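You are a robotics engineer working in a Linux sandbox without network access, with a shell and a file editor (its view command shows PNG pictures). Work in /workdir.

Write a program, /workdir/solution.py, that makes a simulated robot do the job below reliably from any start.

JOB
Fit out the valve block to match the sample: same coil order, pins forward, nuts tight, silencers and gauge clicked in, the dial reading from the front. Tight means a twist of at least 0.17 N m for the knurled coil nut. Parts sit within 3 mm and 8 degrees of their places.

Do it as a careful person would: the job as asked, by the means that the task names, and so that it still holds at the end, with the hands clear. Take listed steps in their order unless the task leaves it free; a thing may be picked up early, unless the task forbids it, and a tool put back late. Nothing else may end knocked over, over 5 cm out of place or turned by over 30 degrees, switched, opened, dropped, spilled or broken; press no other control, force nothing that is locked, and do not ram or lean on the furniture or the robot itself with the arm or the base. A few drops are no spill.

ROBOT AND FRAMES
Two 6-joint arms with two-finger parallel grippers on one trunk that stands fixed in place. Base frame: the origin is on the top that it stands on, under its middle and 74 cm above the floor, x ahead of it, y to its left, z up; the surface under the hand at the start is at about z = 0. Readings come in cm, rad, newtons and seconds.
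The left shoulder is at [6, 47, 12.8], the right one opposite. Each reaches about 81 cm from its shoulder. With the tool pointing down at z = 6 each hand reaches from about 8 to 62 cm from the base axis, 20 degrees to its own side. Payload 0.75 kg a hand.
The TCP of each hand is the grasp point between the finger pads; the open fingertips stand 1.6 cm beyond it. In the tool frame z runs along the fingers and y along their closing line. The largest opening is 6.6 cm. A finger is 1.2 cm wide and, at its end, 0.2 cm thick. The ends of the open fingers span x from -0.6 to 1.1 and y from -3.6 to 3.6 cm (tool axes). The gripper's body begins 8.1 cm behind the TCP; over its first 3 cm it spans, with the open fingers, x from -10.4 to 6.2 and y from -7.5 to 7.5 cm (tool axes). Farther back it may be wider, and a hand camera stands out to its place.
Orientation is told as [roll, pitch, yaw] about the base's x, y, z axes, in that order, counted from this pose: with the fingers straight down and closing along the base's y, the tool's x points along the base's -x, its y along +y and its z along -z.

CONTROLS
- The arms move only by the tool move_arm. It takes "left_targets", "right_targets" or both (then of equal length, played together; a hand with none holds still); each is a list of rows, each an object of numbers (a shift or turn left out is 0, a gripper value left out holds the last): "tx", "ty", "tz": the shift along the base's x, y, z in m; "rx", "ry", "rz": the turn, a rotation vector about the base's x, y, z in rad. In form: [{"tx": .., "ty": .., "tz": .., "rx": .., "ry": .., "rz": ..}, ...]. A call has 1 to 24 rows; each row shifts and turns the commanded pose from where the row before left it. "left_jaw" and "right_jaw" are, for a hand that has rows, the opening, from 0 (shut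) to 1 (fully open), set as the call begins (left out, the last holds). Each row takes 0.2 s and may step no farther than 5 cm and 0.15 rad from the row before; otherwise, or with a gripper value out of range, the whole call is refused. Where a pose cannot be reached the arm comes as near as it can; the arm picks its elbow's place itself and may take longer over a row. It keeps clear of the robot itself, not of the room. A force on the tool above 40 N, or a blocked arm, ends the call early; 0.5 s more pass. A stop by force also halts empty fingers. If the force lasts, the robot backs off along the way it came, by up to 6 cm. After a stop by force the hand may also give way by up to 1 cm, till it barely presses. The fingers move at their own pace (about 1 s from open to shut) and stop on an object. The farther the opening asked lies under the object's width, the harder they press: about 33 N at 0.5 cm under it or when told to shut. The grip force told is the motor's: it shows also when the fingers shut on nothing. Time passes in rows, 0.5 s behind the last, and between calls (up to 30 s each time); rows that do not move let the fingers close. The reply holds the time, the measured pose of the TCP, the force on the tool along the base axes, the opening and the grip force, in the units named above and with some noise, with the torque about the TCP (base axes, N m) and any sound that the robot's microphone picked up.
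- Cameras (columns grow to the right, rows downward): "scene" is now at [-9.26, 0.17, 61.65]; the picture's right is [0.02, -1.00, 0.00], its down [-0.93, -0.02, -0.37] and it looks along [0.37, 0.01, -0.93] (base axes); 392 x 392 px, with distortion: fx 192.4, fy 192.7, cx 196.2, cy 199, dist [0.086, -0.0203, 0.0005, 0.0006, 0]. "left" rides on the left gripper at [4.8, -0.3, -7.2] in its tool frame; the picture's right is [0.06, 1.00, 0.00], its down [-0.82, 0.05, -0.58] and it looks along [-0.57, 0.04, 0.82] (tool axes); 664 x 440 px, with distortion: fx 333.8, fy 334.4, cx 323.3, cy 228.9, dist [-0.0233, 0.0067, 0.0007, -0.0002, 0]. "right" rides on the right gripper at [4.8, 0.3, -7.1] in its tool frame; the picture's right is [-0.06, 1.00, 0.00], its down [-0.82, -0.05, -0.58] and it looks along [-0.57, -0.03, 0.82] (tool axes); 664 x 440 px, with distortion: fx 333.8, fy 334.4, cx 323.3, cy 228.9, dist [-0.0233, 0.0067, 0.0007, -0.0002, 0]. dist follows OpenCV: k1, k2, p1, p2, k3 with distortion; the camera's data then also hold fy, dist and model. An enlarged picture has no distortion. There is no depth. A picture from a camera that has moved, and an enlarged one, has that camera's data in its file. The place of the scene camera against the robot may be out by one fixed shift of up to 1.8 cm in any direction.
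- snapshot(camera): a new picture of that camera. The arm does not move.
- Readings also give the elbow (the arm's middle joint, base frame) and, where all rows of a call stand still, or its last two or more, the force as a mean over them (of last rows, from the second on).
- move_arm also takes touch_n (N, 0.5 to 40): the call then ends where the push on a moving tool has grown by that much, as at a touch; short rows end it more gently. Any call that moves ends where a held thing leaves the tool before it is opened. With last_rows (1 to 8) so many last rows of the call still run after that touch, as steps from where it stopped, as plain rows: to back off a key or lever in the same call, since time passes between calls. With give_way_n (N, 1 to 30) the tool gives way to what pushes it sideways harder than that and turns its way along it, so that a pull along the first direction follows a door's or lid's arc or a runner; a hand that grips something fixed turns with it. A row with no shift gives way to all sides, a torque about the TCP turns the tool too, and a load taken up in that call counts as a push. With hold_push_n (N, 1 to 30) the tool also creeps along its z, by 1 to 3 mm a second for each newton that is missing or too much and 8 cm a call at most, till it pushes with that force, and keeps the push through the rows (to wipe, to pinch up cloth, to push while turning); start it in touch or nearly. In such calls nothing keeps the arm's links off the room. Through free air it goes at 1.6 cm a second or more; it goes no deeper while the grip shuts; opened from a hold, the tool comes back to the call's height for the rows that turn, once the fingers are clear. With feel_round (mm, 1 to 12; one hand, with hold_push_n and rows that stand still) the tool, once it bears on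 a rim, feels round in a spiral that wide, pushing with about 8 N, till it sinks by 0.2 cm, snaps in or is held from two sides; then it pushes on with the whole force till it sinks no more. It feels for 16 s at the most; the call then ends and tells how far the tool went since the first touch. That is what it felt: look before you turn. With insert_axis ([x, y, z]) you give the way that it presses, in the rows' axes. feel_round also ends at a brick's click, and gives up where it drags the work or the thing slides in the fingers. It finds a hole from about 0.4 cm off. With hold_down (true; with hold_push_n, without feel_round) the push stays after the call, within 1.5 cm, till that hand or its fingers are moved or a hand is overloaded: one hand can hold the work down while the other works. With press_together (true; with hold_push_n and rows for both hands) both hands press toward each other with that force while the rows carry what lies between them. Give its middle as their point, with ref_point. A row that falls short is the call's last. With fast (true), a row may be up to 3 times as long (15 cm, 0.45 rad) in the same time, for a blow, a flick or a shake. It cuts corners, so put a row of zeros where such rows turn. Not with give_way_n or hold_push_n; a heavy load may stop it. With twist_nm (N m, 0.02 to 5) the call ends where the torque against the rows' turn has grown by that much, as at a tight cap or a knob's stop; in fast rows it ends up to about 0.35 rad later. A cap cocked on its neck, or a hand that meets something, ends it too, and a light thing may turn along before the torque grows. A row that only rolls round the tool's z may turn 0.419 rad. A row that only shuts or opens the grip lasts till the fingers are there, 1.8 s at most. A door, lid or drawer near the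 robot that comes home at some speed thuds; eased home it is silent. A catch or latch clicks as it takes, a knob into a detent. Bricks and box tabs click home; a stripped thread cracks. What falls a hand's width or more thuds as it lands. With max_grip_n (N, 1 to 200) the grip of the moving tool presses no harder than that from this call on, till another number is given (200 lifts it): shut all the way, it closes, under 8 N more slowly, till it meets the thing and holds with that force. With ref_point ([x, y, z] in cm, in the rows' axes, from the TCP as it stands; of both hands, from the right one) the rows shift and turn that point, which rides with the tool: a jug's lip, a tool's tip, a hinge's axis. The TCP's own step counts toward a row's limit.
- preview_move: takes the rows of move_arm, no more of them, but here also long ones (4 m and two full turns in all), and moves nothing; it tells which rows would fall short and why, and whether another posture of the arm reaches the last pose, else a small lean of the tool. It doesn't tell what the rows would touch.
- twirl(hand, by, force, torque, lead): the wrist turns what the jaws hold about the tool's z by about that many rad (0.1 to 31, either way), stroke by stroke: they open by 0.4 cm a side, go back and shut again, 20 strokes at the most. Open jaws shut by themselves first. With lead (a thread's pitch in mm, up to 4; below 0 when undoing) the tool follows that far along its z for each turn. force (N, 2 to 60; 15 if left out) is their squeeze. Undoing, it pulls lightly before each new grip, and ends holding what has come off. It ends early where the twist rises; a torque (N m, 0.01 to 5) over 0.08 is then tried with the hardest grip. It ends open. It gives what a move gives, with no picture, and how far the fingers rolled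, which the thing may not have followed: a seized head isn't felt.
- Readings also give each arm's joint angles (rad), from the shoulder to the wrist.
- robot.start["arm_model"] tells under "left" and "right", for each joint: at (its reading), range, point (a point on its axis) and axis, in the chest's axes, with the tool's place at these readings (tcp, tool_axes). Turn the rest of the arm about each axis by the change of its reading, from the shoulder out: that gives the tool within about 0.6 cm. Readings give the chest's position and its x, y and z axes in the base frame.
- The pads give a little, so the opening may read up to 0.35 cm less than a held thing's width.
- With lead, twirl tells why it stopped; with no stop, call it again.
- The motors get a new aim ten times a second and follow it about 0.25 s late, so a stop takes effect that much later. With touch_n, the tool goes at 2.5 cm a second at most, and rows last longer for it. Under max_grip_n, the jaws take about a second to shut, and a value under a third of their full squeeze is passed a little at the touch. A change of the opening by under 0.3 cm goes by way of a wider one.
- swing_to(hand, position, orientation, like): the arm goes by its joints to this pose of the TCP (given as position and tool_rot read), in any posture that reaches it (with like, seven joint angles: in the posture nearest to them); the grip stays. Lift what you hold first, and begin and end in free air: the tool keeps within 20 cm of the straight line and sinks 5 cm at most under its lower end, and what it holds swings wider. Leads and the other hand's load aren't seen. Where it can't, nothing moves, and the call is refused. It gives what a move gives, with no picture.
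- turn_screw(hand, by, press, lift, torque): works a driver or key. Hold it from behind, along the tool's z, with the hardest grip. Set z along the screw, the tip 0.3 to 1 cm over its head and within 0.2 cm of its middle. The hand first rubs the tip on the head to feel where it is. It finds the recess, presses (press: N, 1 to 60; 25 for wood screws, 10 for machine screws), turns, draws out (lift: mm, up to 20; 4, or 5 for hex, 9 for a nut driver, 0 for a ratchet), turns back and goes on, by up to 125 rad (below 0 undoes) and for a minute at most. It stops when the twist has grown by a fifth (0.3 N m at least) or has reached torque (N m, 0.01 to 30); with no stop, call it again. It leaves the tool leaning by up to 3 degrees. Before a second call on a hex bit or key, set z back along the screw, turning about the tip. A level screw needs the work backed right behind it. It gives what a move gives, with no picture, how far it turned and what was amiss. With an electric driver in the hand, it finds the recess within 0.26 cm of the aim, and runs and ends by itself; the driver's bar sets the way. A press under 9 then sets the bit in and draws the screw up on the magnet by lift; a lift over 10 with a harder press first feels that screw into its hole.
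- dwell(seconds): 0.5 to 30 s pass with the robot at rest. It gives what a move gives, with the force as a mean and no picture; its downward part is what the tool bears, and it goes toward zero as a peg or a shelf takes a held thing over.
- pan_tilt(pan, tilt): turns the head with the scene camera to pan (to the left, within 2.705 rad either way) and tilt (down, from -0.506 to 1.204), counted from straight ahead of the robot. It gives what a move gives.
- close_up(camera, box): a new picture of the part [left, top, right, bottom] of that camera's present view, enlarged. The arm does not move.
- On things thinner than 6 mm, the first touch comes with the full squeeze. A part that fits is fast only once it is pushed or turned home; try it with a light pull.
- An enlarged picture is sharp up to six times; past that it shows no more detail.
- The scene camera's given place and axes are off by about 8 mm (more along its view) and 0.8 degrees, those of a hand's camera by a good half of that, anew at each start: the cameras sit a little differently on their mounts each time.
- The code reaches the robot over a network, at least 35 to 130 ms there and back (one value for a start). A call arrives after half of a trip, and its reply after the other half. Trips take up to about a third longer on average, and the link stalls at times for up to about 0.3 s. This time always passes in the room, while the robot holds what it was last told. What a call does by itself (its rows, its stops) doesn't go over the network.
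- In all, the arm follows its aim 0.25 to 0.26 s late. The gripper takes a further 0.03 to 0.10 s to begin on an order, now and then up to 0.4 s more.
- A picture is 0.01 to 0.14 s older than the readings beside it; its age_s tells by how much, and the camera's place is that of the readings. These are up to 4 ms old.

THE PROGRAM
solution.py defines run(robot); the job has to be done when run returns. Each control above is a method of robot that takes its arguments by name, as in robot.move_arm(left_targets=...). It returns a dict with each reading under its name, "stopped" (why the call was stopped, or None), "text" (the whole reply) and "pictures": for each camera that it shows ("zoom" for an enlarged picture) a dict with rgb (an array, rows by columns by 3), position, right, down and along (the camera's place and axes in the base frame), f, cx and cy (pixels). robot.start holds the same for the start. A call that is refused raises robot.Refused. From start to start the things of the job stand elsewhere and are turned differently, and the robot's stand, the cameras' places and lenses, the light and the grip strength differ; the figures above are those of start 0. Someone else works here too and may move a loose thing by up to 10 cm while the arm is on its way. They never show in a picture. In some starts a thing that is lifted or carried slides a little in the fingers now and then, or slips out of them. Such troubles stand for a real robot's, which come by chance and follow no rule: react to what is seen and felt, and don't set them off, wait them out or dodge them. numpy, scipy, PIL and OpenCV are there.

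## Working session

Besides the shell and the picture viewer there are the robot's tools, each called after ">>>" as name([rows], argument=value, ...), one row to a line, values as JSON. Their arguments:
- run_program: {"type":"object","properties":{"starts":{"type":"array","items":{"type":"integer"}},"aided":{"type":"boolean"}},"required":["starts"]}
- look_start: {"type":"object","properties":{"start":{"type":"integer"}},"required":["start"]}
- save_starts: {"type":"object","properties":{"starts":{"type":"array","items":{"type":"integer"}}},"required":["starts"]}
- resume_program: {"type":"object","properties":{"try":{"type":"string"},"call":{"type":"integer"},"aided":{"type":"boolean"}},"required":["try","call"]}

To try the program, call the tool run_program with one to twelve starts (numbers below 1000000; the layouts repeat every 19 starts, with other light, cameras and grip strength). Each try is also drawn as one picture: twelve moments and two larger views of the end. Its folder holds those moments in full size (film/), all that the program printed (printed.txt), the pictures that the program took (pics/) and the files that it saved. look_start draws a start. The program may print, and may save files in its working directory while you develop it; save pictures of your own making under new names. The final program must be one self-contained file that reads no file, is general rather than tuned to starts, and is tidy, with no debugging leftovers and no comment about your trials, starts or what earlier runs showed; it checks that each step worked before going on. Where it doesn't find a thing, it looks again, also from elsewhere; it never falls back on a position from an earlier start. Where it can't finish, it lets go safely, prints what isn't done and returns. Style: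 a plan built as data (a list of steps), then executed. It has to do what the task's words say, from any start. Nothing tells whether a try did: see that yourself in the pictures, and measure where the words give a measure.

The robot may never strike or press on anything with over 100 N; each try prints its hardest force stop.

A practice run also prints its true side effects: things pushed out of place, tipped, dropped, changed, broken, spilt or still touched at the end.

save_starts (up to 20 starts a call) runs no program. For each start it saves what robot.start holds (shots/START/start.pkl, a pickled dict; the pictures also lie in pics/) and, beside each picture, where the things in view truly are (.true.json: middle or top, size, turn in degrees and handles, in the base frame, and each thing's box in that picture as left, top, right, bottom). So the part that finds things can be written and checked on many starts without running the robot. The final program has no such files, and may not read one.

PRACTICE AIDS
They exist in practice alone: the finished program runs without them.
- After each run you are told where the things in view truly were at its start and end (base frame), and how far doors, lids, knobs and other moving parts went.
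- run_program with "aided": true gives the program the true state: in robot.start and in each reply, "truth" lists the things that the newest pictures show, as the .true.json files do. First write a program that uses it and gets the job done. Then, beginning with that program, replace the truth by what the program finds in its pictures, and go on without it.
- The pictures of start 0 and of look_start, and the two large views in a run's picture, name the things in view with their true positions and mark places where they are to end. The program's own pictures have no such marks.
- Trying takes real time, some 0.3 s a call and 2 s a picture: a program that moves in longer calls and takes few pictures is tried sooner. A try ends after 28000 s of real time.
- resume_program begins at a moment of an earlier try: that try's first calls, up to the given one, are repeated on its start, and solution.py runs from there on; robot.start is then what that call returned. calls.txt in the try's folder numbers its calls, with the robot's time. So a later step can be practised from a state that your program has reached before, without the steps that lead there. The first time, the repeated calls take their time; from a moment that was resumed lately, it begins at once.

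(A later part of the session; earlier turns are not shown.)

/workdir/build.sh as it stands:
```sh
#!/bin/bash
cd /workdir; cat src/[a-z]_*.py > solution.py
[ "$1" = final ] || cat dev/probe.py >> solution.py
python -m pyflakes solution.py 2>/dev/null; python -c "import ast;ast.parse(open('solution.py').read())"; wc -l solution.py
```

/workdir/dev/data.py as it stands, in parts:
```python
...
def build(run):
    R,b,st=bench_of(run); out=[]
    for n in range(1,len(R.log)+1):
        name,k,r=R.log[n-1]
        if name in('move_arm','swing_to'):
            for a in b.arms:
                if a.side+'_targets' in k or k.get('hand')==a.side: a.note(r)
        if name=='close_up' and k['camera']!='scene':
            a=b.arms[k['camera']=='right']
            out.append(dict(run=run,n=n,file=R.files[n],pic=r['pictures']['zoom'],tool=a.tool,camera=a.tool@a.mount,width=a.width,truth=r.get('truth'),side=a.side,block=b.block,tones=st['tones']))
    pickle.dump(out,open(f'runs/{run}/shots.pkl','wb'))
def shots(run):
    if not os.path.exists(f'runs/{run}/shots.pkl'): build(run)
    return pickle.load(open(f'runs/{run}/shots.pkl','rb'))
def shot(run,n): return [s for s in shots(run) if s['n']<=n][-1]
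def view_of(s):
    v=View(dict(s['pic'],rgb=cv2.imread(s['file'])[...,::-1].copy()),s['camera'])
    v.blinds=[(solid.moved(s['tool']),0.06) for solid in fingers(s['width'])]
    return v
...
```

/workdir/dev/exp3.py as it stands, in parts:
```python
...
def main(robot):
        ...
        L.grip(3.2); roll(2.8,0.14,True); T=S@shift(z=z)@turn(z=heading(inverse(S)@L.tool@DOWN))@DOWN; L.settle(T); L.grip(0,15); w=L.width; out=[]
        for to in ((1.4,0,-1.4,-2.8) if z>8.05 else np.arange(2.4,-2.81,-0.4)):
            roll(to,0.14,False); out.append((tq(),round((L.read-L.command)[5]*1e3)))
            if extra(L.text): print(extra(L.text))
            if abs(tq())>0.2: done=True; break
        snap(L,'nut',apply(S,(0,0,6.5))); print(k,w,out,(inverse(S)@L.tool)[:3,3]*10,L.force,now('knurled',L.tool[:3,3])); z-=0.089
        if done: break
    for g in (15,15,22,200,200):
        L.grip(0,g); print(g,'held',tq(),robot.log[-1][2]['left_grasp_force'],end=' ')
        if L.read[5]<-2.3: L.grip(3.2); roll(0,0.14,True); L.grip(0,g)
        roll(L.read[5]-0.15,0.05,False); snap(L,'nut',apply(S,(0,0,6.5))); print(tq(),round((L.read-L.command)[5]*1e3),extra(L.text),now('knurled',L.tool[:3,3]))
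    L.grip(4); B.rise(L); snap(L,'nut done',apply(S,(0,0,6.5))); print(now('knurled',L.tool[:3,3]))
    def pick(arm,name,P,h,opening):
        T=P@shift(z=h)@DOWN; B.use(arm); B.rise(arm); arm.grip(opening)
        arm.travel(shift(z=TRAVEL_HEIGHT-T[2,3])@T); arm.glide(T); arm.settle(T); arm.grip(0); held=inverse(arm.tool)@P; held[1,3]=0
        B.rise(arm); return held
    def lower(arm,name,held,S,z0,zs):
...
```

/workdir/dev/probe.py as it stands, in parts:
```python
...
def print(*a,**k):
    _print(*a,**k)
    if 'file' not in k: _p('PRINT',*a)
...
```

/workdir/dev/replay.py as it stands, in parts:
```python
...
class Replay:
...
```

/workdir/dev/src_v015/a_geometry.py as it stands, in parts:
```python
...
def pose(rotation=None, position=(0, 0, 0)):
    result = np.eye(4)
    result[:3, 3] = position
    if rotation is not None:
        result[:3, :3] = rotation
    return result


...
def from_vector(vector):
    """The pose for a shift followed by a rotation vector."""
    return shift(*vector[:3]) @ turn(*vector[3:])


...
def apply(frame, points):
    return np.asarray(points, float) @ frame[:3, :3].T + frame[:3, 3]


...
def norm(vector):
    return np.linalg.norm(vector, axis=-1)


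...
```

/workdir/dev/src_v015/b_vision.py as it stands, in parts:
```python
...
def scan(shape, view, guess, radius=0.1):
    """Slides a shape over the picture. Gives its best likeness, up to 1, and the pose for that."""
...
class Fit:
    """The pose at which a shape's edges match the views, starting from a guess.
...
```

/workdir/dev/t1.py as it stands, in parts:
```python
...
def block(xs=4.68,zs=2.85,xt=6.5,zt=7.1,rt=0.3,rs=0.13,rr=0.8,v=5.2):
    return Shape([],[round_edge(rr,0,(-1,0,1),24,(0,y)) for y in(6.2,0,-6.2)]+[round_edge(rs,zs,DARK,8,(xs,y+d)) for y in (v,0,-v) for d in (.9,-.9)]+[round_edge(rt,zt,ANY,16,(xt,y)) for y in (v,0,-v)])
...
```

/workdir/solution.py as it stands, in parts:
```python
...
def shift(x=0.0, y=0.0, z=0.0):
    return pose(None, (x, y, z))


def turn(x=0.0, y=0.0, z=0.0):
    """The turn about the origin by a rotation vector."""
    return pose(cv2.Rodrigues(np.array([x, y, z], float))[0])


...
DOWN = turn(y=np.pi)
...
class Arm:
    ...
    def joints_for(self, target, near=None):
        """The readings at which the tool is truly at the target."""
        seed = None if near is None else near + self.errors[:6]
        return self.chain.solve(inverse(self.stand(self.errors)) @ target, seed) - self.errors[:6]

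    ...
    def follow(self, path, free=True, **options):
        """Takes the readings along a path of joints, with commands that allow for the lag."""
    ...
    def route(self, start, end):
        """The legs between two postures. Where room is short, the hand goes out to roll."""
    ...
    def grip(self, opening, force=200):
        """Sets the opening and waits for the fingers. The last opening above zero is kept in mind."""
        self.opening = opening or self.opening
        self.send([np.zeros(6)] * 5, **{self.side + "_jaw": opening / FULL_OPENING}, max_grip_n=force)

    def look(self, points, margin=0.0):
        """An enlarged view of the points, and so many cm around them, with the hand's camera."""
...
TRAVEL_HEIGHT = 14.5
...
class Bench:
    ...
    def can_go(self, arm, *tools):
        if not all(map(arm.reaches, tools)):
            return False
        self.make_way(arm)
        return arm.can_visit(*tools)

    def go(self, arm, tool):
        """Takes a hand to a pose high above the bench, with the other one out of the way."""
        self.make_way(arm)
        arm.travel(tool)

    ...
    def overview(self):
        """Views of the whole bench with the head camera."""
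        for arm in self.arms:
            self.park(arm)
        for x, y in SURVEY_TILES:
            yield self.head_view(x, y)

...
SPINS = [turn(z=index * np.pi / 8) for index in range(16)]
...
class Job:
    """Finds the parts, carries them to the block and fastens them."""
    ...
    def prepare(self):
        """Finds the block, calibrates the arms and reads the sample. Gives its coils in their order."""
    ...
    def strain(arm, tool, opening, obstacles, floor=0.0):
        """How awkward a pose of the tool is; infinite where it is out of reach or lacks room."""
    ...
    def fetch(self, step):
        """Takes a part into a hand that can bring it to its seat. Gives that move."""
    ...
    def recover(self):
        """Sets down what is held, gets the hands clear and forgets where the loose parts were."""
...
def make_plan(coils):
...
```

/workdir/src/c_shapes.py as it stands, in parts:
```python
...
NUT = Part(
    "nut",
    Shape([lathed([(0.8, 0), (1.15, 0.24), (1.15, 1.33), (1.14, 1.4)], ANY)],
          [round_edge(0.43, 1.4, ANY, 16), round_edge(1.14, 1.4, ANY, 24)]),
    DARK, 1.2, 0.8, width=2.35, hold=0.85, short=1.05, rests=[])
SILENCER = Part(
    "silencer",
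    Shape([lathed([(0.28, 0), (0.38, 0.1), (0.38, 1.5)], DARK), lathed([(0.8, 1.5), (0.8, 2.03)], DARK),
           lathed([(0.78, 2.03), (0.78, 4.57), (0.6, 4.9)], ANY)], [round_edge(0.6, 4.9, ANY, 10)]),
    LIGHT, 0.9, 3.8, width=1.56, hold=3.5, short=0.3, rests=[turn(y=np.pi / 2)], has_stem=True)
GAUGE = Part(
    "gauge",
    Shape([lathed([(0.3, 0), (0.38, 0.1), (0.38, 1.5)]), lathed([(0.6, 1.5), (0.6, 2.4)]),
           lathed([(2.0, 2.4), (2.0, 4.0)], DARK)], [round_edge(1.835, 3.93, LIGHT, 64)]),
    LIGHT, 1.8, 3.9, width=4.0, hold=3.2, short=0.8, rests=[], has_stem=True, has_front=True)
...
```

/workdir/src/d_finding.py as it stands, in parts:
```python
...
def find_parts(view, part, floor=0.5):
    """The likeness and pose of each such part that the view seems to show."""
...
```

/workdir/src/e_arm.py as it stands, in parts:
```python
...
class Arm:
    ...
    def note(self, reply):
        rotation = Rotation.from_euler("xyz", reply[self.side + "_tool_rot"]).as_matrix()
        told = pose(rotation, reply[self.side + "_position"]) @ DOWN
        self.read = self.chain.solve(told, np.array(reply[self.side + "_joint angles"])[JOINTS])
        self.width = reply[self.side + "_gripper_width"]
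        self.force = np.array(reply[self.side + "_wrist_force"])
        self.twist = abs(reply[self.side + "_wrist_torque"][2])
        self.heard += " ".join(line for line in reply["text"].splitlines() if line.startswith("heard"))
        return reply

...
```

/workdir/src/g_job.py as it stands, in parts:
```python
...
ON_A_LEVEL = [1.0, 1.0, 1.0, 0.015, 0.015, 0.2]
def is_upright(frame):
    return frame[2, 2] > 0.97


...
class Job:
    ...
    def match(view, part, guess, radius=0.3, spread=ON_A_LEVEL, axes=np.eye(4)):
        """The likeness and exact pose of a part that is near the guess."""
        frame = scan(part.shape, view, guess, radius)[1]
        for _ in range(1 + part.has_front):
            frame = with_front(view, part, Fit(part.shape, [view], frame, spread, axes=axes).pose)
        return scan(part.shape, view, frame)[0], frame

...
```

```bash
cd /workdir && python - <<'EOF'
import re,glob,numpy as np
for f in sorted(glob.glob('runs/01[56]_start*/trace.txt')):
    step=''
    for l in open(f):
        m=re.search(r'perform \((.*?)\)',l)
        if m: step=m.group(1)
        m=re.search(r'load like ([\d.]+) swung ([\d.]+).*change \[(.*)\]',l)
        if m:
            c=np.array(m.group(3).split(),float)
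            if np.abs(c[:3]).max()>0.17 or np.abs(c[3:]).max()>2.5 or float(m.group(1))<0.4: print(f[5:16],l.split()[0],step,m.group(1),m.group(2),c)
EOF
cat > dev/t22.py <<'EOF'
# likeness and support of the best candidates in all inspect views
import sys,re; sys.path.insert(0,'dev')
from data import *
NAMES={'nut':'nut','silencer':'silencer','gauge':'gauge','coil':'coil'}
for run in sys.argv[1:]:
    seen=set()
    for l in open(f'runs/{run}/trace.txt'):
        m=re.match(r'(\d+)   inspect \((\w+), \[(.*?)\]\) -> (.*)',l)
        if not m or m.group(2)=='coil': continue
        n=int(m.group(1)); g=np.array(m.group(3).split(),float); key=(m.group(2),round(g[0]/2),round(g[1]/2))
        if key in seen: continue
        seen.add(key); s=shot(run,n); v=view_of(s); part={'nut':NUT,'silencer':SILENCER,'gauge':GAUGE}[m.group(2)]
        guess=from_vector(np.r_[g[:3],np.radians(g[3:])]); middle=apply(guess,part.eye)
        found=[e for fl in (0.4,2.3,5.4,8.6) for e in find_parts(v,part,fl) if norm((apply(e[1],part.eye)-middle)[:2])<3.5]
        out=[]
        for f in [guess]+[e[1] for e in sorted(found,key=lambda e:-e[0])[:4]]:
            fit=Fit(part.shape,[v],scan(part.shape,v,f,1.0 if f is guess else 0.3)[1],ON_A_LEVEL); out.append('%.2f/%.2f z%.1f%s'%(scan(part.shape,v,fit.pose)[0],fit.support,fit.pose[2,3],'' if is_upright(fit.pose) else 'L'))
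        true=[t for t in s['truth'] if m.group(2) in t['name'] and norm(np.array(t['centre'][:2])-middle[:2])<3]
        print(run[4:],n,m.group(2),'TRUE z%.1f'%true[0]['foot_top_z'][0] if true else 'false',' | '.join(out))
EOF
python dev/t22.py 016_start3 016_start7 016_start9 016_start12 016_start11 016_start10
```

```text
016_start11 108 left coil on 0.64 0.67 [-0.09 -0.01  0.4  -0.15  0.85 -0.15]
016_start11 135 middle coil on 0.81 0.80 [-0.12 -0.01  0.5   0.32  0.38 -0.56]
016_start11 186 right coil on 0.79 0.80 [-0.03 -0.01  1.94  0.29  0.28  0.27]
016_start11 588 gauge in 0.63 0.63 [ 0.02 -0.15  0.07  2.75 -0.18  3.7 ]
016_start16 537 gauge in 0.66 0.66 [ 0.01  0.16  0.04 -2.94  0.02  2.42]
016_start2/ 523 left silencer in 0.55 0.57 [ 0.05 -0.    0.19 -0.04  0.1   0.04]
016_start2/ 581 gauge in 0.82 0.82 [ 0.   -0.01  0.86  0.14 -0.29  2.1 ]
016_start3/ 131 middle coil on 0.78 0.78 [-0.02  0.01  0.26 -0.04  1.06  0.06]
016_start3/ 1058 left silencer in 0.63 0.64 [ 0.06  0.02  0.18  0.06  0.29 -0.03]
016_start3/ 1221 gauge in 0.79 0.79 [-0.    0.01  0.86 -0.3   0.12  7.49]
016_start5/ 91 left coil on 0.70 0.72 [-0.06 -0.01  0.35  0.23  0.63  0.03]
016_start7/ 288 right coil on 0.79 0.85 [-0.04  0.01  0.33  0.03  0.2   0.21]
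016_start8/ 191 left nut on 0.46 0.52 [-0.12  0.    0.39  0.38 -0.11 -0.08]
start3 190 nut TRUE z0.8 0.73/0.76 z0.8 | 0.72/0.75 z1.2 | 0.73/0.78 z0.8 | 0.66/0.35 z4.3 | 0.52/0.23 z9.3
start3 465 nut TRUE z0.8 0.77/0.66 z0.9 | 0.76/0.67 z1.1 | 0.77/0.69 z0.9 | 0.68/0.44 z3.8 | 0.48/0.22 z7.7
start3 486 nut TRUE z0.8 0.76/0.72 z0.9 | 0.77/0.68 z0.9 | 0.78/0.72 z0.8 | 0.69/0.44 z4.0 | 0.56/0.19 z6.9
start3 594 nut TRUE z0.8 0.76/0.71 z0.6 | 0.76/0.69 z1.3 | 0.76/0.71 z0.6 | 0.68/0.31 z4.2 | 0.54/0.20 z7.3
start3 730 nut false 0.06/0.00 z0.5
start3 733 nut false 0.05/0.00 z0.5
start3 736 nut false 0.09/0.00 z0.5
start3 739 nut false 0.14/0.07 z1.3 | 0.17/0.09 z2.6 | 0.13/0.07 z0.2 | 0.16/0.09 z0.0 | 0.15/0.09 z5.9
start3 835 nut false 0.05/0.00 z0.5
start3 1036 silencer TRUE z0.7 0.47/0.84 z0.8 | 0.62/0.91 z0.9 | 0.49/0.86 z0.8 | 0.49/0.21 z4.3 | 0.49/0.87 z0.8
start3 1089 silencer false 0.28/0.25 z0.7L | 0.31/0.31 z6.0L | 0.31/0.28 z3.8L
start3 1168 silencer false 0.30/0.30 z1.6L | 0.41/0.38 z10.6L | 0.42/0.33 z4.1L | 0.39/0.36 z2.7L | 0.37/0.33 z2.7L
start3 1201 silencer TRUE z0.9 0.59/0.70 z0.3 | 0.59/0.70 z0.3 | 0.58/0.75 z0.3 | 0.62/0.76 z1.0 | 0.37/0.18 z8.1
start3 1205 gauge TRUE z0.7 0.55/0.90 z0.8 | 0.54/0.90 z0.8 | 0.53/0.89 z0.8 | 0.24/0.18 z5.6 | 0.13/0.07 z1.7
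start7 310 nut TRUE z0.8 0.76/0.85 z0.9 | 0.76/0.85 z0.9 | 0.76/0.85 z1.1 | 0.66/0.44 z3.9 | 0.41/0.26 z9.5
start7 412 nut TRUE z0.8 0.75/0.80 z0.9 | 0.78/0.78 z1.4 | 0.76/0.81 z0.8 | 0.74/0.47 z3.8 | 0.44/0.14 z8.8
start7 497 nut TRUE z0.8 0.72/0.81 z1.0 | 0.72/0.83 z1.2 | 0.72/0.81 z1.0 | 0.67/0.52 z3.4 | 0.39/0.22 z7.1
start7 596 silencer false 0.28/0.33 z1.1L | 0.36/0.17 z1.0L | 0.33/0.13 z2.8L | 0.25/0.23 z9.2L | 0.25/0.24 z6.5L
start7 600 silencer TRUE z0.2 0.39/0.71 z0.0 | 0.40/0.34 z3.7L | 0.42/0.41 z1.0L | 0.42/0.23 z4.1 | 0.41/0.22 z4.6
start7 603 silencer TRUE z0.7 0.62/0.87 z0.8 | 0.62/0.86 z0.8 | 0.62/0.87 z0.8 | 0.48/0.17 z4.7 | 0.35/0.18 z3.4L
start7 1146 gauge TRUE z0.7 0.70/0.86 z0.7 | 0.69/0.87 z0.7 | 0.70/0.86 z0.7 | 0.34/0.24 z4.5
start9 193 nut TRUE z0.8 0.72/0.69 z1.1 | 0.73/0.74 z1.0 | 0.73/0.69 z1.1 | 0.71/0.46 z3.4 | 0.52/0.20 z6.7
start9 279 nut TRUE z0.8 0.73/0.71 z1.1 | 0.72/0.71 z1.1 | 0.73/0.70 z1.1 | 0.72/0.74 z1.4 | 0.51/0.20 z8.2
start9 382 nut TRUE z0.8 0.73/0.72 z0.9 | 0.73/0.72 z0.9 | 0.73/0.74 z0.9 | 0.65/0.43 z4.1 | 0.53/0.22 z7.4
start9 483 silencer TRUE z0.7 0.54/0.89 z0.8 | 0.55/0.90 z0.8 | 0.54/0.89 z0.8 | 0.56/0.36 z3.2 | 0.29/0.20 z8.2L
start9 544 silencer TRUE z0.7 0.48/0.94 z0.7 | 0.49/0.92 z0.7 | 0.48/0.94 z0.7 | 0.48/0.21 z4.6 | 0.34/0.18 z3.0L
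start9 593 gauge TRUE z0.7 0.56/0.88 z0.7 | 0.56/0.88 z0.7 | 0.57/0.88 z0.7 | 0.18/0.11 z5.6
start12 209 nut TRUE z0.8 0.76/0.76 z0.9 | 0.76/0.78 z0.9 | 0.77/0.78 z0.9 | 0.76/0.68 z1.5 | 0.51/0.32 z7.5
start12 317 nut false 0.13/0.09 z0.6
start12 320 nut TRUE z0.8 0.77/0.65 z1.0 | 0.76/0.66 z1.0 | 0.76/0.65 z1.0 | 0.69/0.38 z3.8 | 0.73/0.43 z3.3
start12 412 nut TRUE z0.8 0.78/0.76 z0.9 | 0.79/0.71 z0.9 | 0.78/0.74 z0.8 | 0.73/0.46 z3.9 | 0.50/0.15 z7.3
start12 511 silencer TRUE z-0.3 0.69/0.82 z0.8L | 0.69/0.82 z0.8L | 0.69/0.82 z0.8L | 0.62/0.55 z1.7L | 0.45/0.40 z5.0L
start12 540 silencer TRUE z0.7 0.55/0.92 z0.7 | 0.60/0.92 z0.8 | 0.60/0.90 z0.7 | 0.50/0.22 z4.9 | 0.34/0.14 z8.8
start12 620 silencer TRUE z0.9 0.77/0.94 z0.9 | 0.77/0.94 z0.9 | 0.40/0.22 z9.9L | 0.48/0.32 z4.7L | 0.44/0.37 z6.1L
start12 623 gauge TRUE z0.7 0.71/0.88 z0.7 | 0.70/0.88 z0.7 | 0.74/0.57 z1.2 | 0.23/0.21 z5.7 | 0.09/0.11 z2.1
start11 197 nut TRUE z0.8 0.77/0.65 z0.9 | 0.79/0.70 z1.0 | 0.78/0.66 z0.8 | 0.75/0.44 z4.1 | 0.72/0.44 z3.9
start11 298 nut TRUE z0.8 0.77/0.68 z0.9 | 0.78/0.76 z1.1 | 0.77/0.69 z0.9 | 0.75/0.52 z3.0 | 0.58/0.25 z7.5
start11 394 nut TRUE z0.8 0.75/0.76 z0.8 | 0.75/0.75 z0.8 | 0.75/0.79 z0.9 | 0.76/0.58 z1.5
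start11 508 silencer TRUE z0.0 0.59/0.86 z0.0 | 0.58/0.86 z0.0 | 0.58/0.87 z0.0 | 0.39/0.21 z5.1 | 0.33/0.24 z6.4L
start11 545 silencer TRUE z0.7 0.52/0.89 z0.8 | 0.54/0.89 z0.8 | 0.53/0.16 z4.8 | 0.52/0.89 z0.8 | 0.28/0.16 z9.2L
start11 573 gauge TRUE z0.7 0.74/0.89 z0.7 | 0.75/0.89 z0.7 | 0.73/0.89 z0.7 | 0.22/0.12 z6.1
start10 2536 nut TRUE z0.8 0.79/0.76 z0.9 | 0.79/0.78 z0.9 | 0.77/0.75 z0.8 | 0.73/0.49 z3.5
start10 2624 nut TRUE z0.8 0.77/0.75 z0.7 | 0.78/0.82 z0.7 | 0.78/0.78 z0.6 | 0.72/0.44 z3.8 | 0.76/0.51 z3.2
start10 2703 silencer TRUE z0.7 0.61/0.90 z0.8 | 0.61/0.90 z0.8 | 0.61/0.90 z0.8 | 0.66/0.51 z2.9 | 0.60/0.38 z2.9
start10 2743 silencer TRUE z0.7 0.62/0.90 z0.7 | 0.59/0.90 z0.8 | 0.59/0.90 z0.7 | 0.58/0.36 z3.6 | 0.35/0.22 z8.2L
start10 2772 gauge TRUE z0.0 0.67/0.90 z0.0 | 0.68/0.91 z0.0 | 0.66/0.91 z0.0 | 0.26/0.10 z3.7
```

```bash
cd /workdir && python - <<'EOF'
import sys,re; sys.path.insert(0,'dev')
from data import *
for run,ns in (('016_start11',(108,135,186,588)),('016_start2',(523,581)),('016_start3',(131,1221)),('016_start5',(91,)),('016_start7',(288,)),('016_start8',(191,))):
    S=shots(run); R=Replay('runs/'+run)
    for n in ns:
        i=[s['n'] for s in S].index(n); out=[]
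        for s in S[i-1:i+2]:
            t=min(s['truth'],key=lambda t:norm(np.array(t['centre'])-s['tool'][:3,3])+100*('board' in t['name']))
            out.append('%d %s dz %.2f tilt %d w %.2f'%(s['n'],t['name'][-5:],t['foot_top_z'][0]-s['tool'][2,3],t['tilt'],s['width']))
        side=S[i]['side']
        print(run[4:],out,[(R.log[k][2].get(side+'_gripper_width'),R.log[k][2].get(side+'_grasp_force')) for k in range(S[i-1]['n'],n) if R.log[k][0]=='move_arm'][-6:])
EOF
```

```text
start11 ['102  coil dz -2.39 tilt 0 w 3.70', '108  coil dz -2.64 tilt 2 w 2.10', '116  coil dz -9.55 tilt 0 w 3.70'] [(2.1, 29.8), (2.1, 29.3), (2.1, 28.9), (2.1, 28.6), (2.1, 29.5)]
start11 ['128  coil dz -2.47 tilt 0 w 3.70', '135  coil dz -2.83 tilt 1 w 2.10', '143  coil dz -9.63 tilt 0 w 3.70'] [(3.7, 0.1), (2.1, 29.1), (2.1, 28.7), (2.1, 28.6), (2.1, 29.0), (2.1, 29.3)]
start11 ['180  coil dz -2.37 tilt 0 w 3.70', '186  coil dz -4.16 tilt 0 w 2.10', '193  coil dz -9.23 tilt 0 w 3.70'] [(2.1, 29.0), (2.1, 29.0), (2.1, 29.5), (2.1, 28.9), (2.1, 28.9)]
start11 ['582 gauge dz -4.02 tilt 0 w 5.46', '588 gauge dz -4.14 tilt 3 w 3.89', '593 gauge dz -4.12 tilt 2 w 3.89'] [(3.86, 29.1), (3.86, 29.3), (3.86, 29.1), (3.89, 29.3), (3.89, 28.9)]
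start2 ['512 encer dz -4.14 tilt 0 w 3.08', '523 encer dz -3.92 tilt 1 w 1.46', '533 l nut dz -6.33 tilt 0 w 3.06'] [(3.08, 0.1), (1.46, 27.9), (1.46, 28.0), (1.46, 28.3), (1.46, 28.1), (1.46, 27.7)]
start2 ['574 gauge dz -3.96 tilt 0 w 5.46', '581 gauge dz -4.81 tilt 0 w 3.84', '593 l nut dz -6.36 tilt 0 w 5.54'] [(5.46, 0.0), (3.86, 28.0), (3.86, 28.3), (3.86, 27.3), (3.84, 27.7), (3.84, 27.2)]
start3 ['124  coil dz -2.40 tilt 0 w 3.71', '131  coil dz -2.51 tilt 1 w 2.11', '141  coil dz -9.48 tilt 0 w 3.71'] [(3.71, 0.0), (2.11, 23.5), (2.11, 23.5), (2.11, 22.9), (2.11, 23.1), (2.11, 23.5)]
start3 ['1214 gauge dz -3.96 tilt 0 w 5.47', '1221 gauge dz -4.90 tilt 0 w 3.88', '1231 l nut dz -6.22 tilt 0 w 5.47'] [(5.47, 0.1), (3.88, 23.1), (3.88, 22.8), (3.88, 23.1), (3.88, 22.5), (3.88, 23.0)]
start5 ['85  coil dz -2.42 tilt 0 w 3.69', '91  coil dz -2.61 tilt 1 w 2.08', '103  coil dz -9.40 tilt 0 w 3.69'] [(2.08, 33.3), (2.08, 33.1), (2.08, 33.0), (2.08, 33.4), (2.08, 32.9)]
start7 ['281  coil dz -2.38 tilt 0 w 3.70', '288  coil dz -2.91 tilt 5 w 2.10', '306  coil dz -9.47 tilt 0 w 3.70'] [(2.1, 33.1), (2.1, 32.9), (2.1, 32.8), (2.1, 33.2), (2.1, 33.5), (2.1, 32.8)]
start8 ['183 l nut dz -1.91 tilt 0 w 3.88', '191 l nut dz -2.21 tilt 1 w 2.20', '201 l nut dz -4.93 tilt 0 w 3.84'] [(3.88, 0.1), (2.24, 29.2), (2.24, 28.9), (2.24, 29.0), (2.2, 28.9), (2.2, 29.1)]
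```

```bash
cd /workdir && cp -r src dev/src_v016 && cat > dev/exp_drop.py <<'EOF'

def _run(robot):
    job=Job(robot); coils=job.prepare(); plan=[s for s in make_plan(coils) if 'tight' not in s.name]; b=job.bench
    rng=np.random.default_rng(int(abs(b.block[0,3])*1000))
    for step in plan:
        try:
            move=job.fetch(step); arm=move.arm
            over=shift(z=TRAVEL_HEIGHT-(move.goal@move.grasp)[2,3])@move.goal@move.grasp
            path=[j for leg in arm.route(arm.read,arm.joints_for(over)) for j in leg]
            k=max(1,int(rng.uniform(0,0.8)*len(path))); arm.follow(path[:k]); at=arm.tool[:3,3]
            job.load=None; arm.grip(arm.opening); print('DROP',step.name,at,arm.heard); arm.heard=''
        except Trouble as t:
            print('T',t); job.recover()
    things={}
    for v in b.overview():
        for t in robot.log[-1][2].get('truth') or []:
            things[(t['name'],round(t['centre'][0]),round(t['centre'][1]))]=t
    for key,t in things.items():
        if 'board' in key[0] or 'bin' in key[0]: continue
        print('THING',t)
        m=np.array(t['centre']); done=[]
        views=[(arm,shift(*m[:2],TRAVEL_HEIGHT+1)@spin@turn(y=lean)@DOWN) for arm in b.arms for spin in SPINS[::2] for lean in (0,0.3)]
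        for s,arm,tool in sorted([(job.strain(a,t_,3.0,job.fixed)+3*norm(t_[:2,2]),a,t_) for a,t_ in views],key=lambda e:e[0]):
            c=(tool@arm.mount)[:3,3]
            if s<np.inf and len(done)<2 and all(norm(c-d)>6 for d in done) and b.can_go(arm,tool):
                b.go(arm,tool); arm.look(m,6.5); done.append(c); print('  LOOK',len(robot.log))
EOF
./build.sh && cat dev/exp_drop.py >> solution.py
```

```text
1509 solution.py
```

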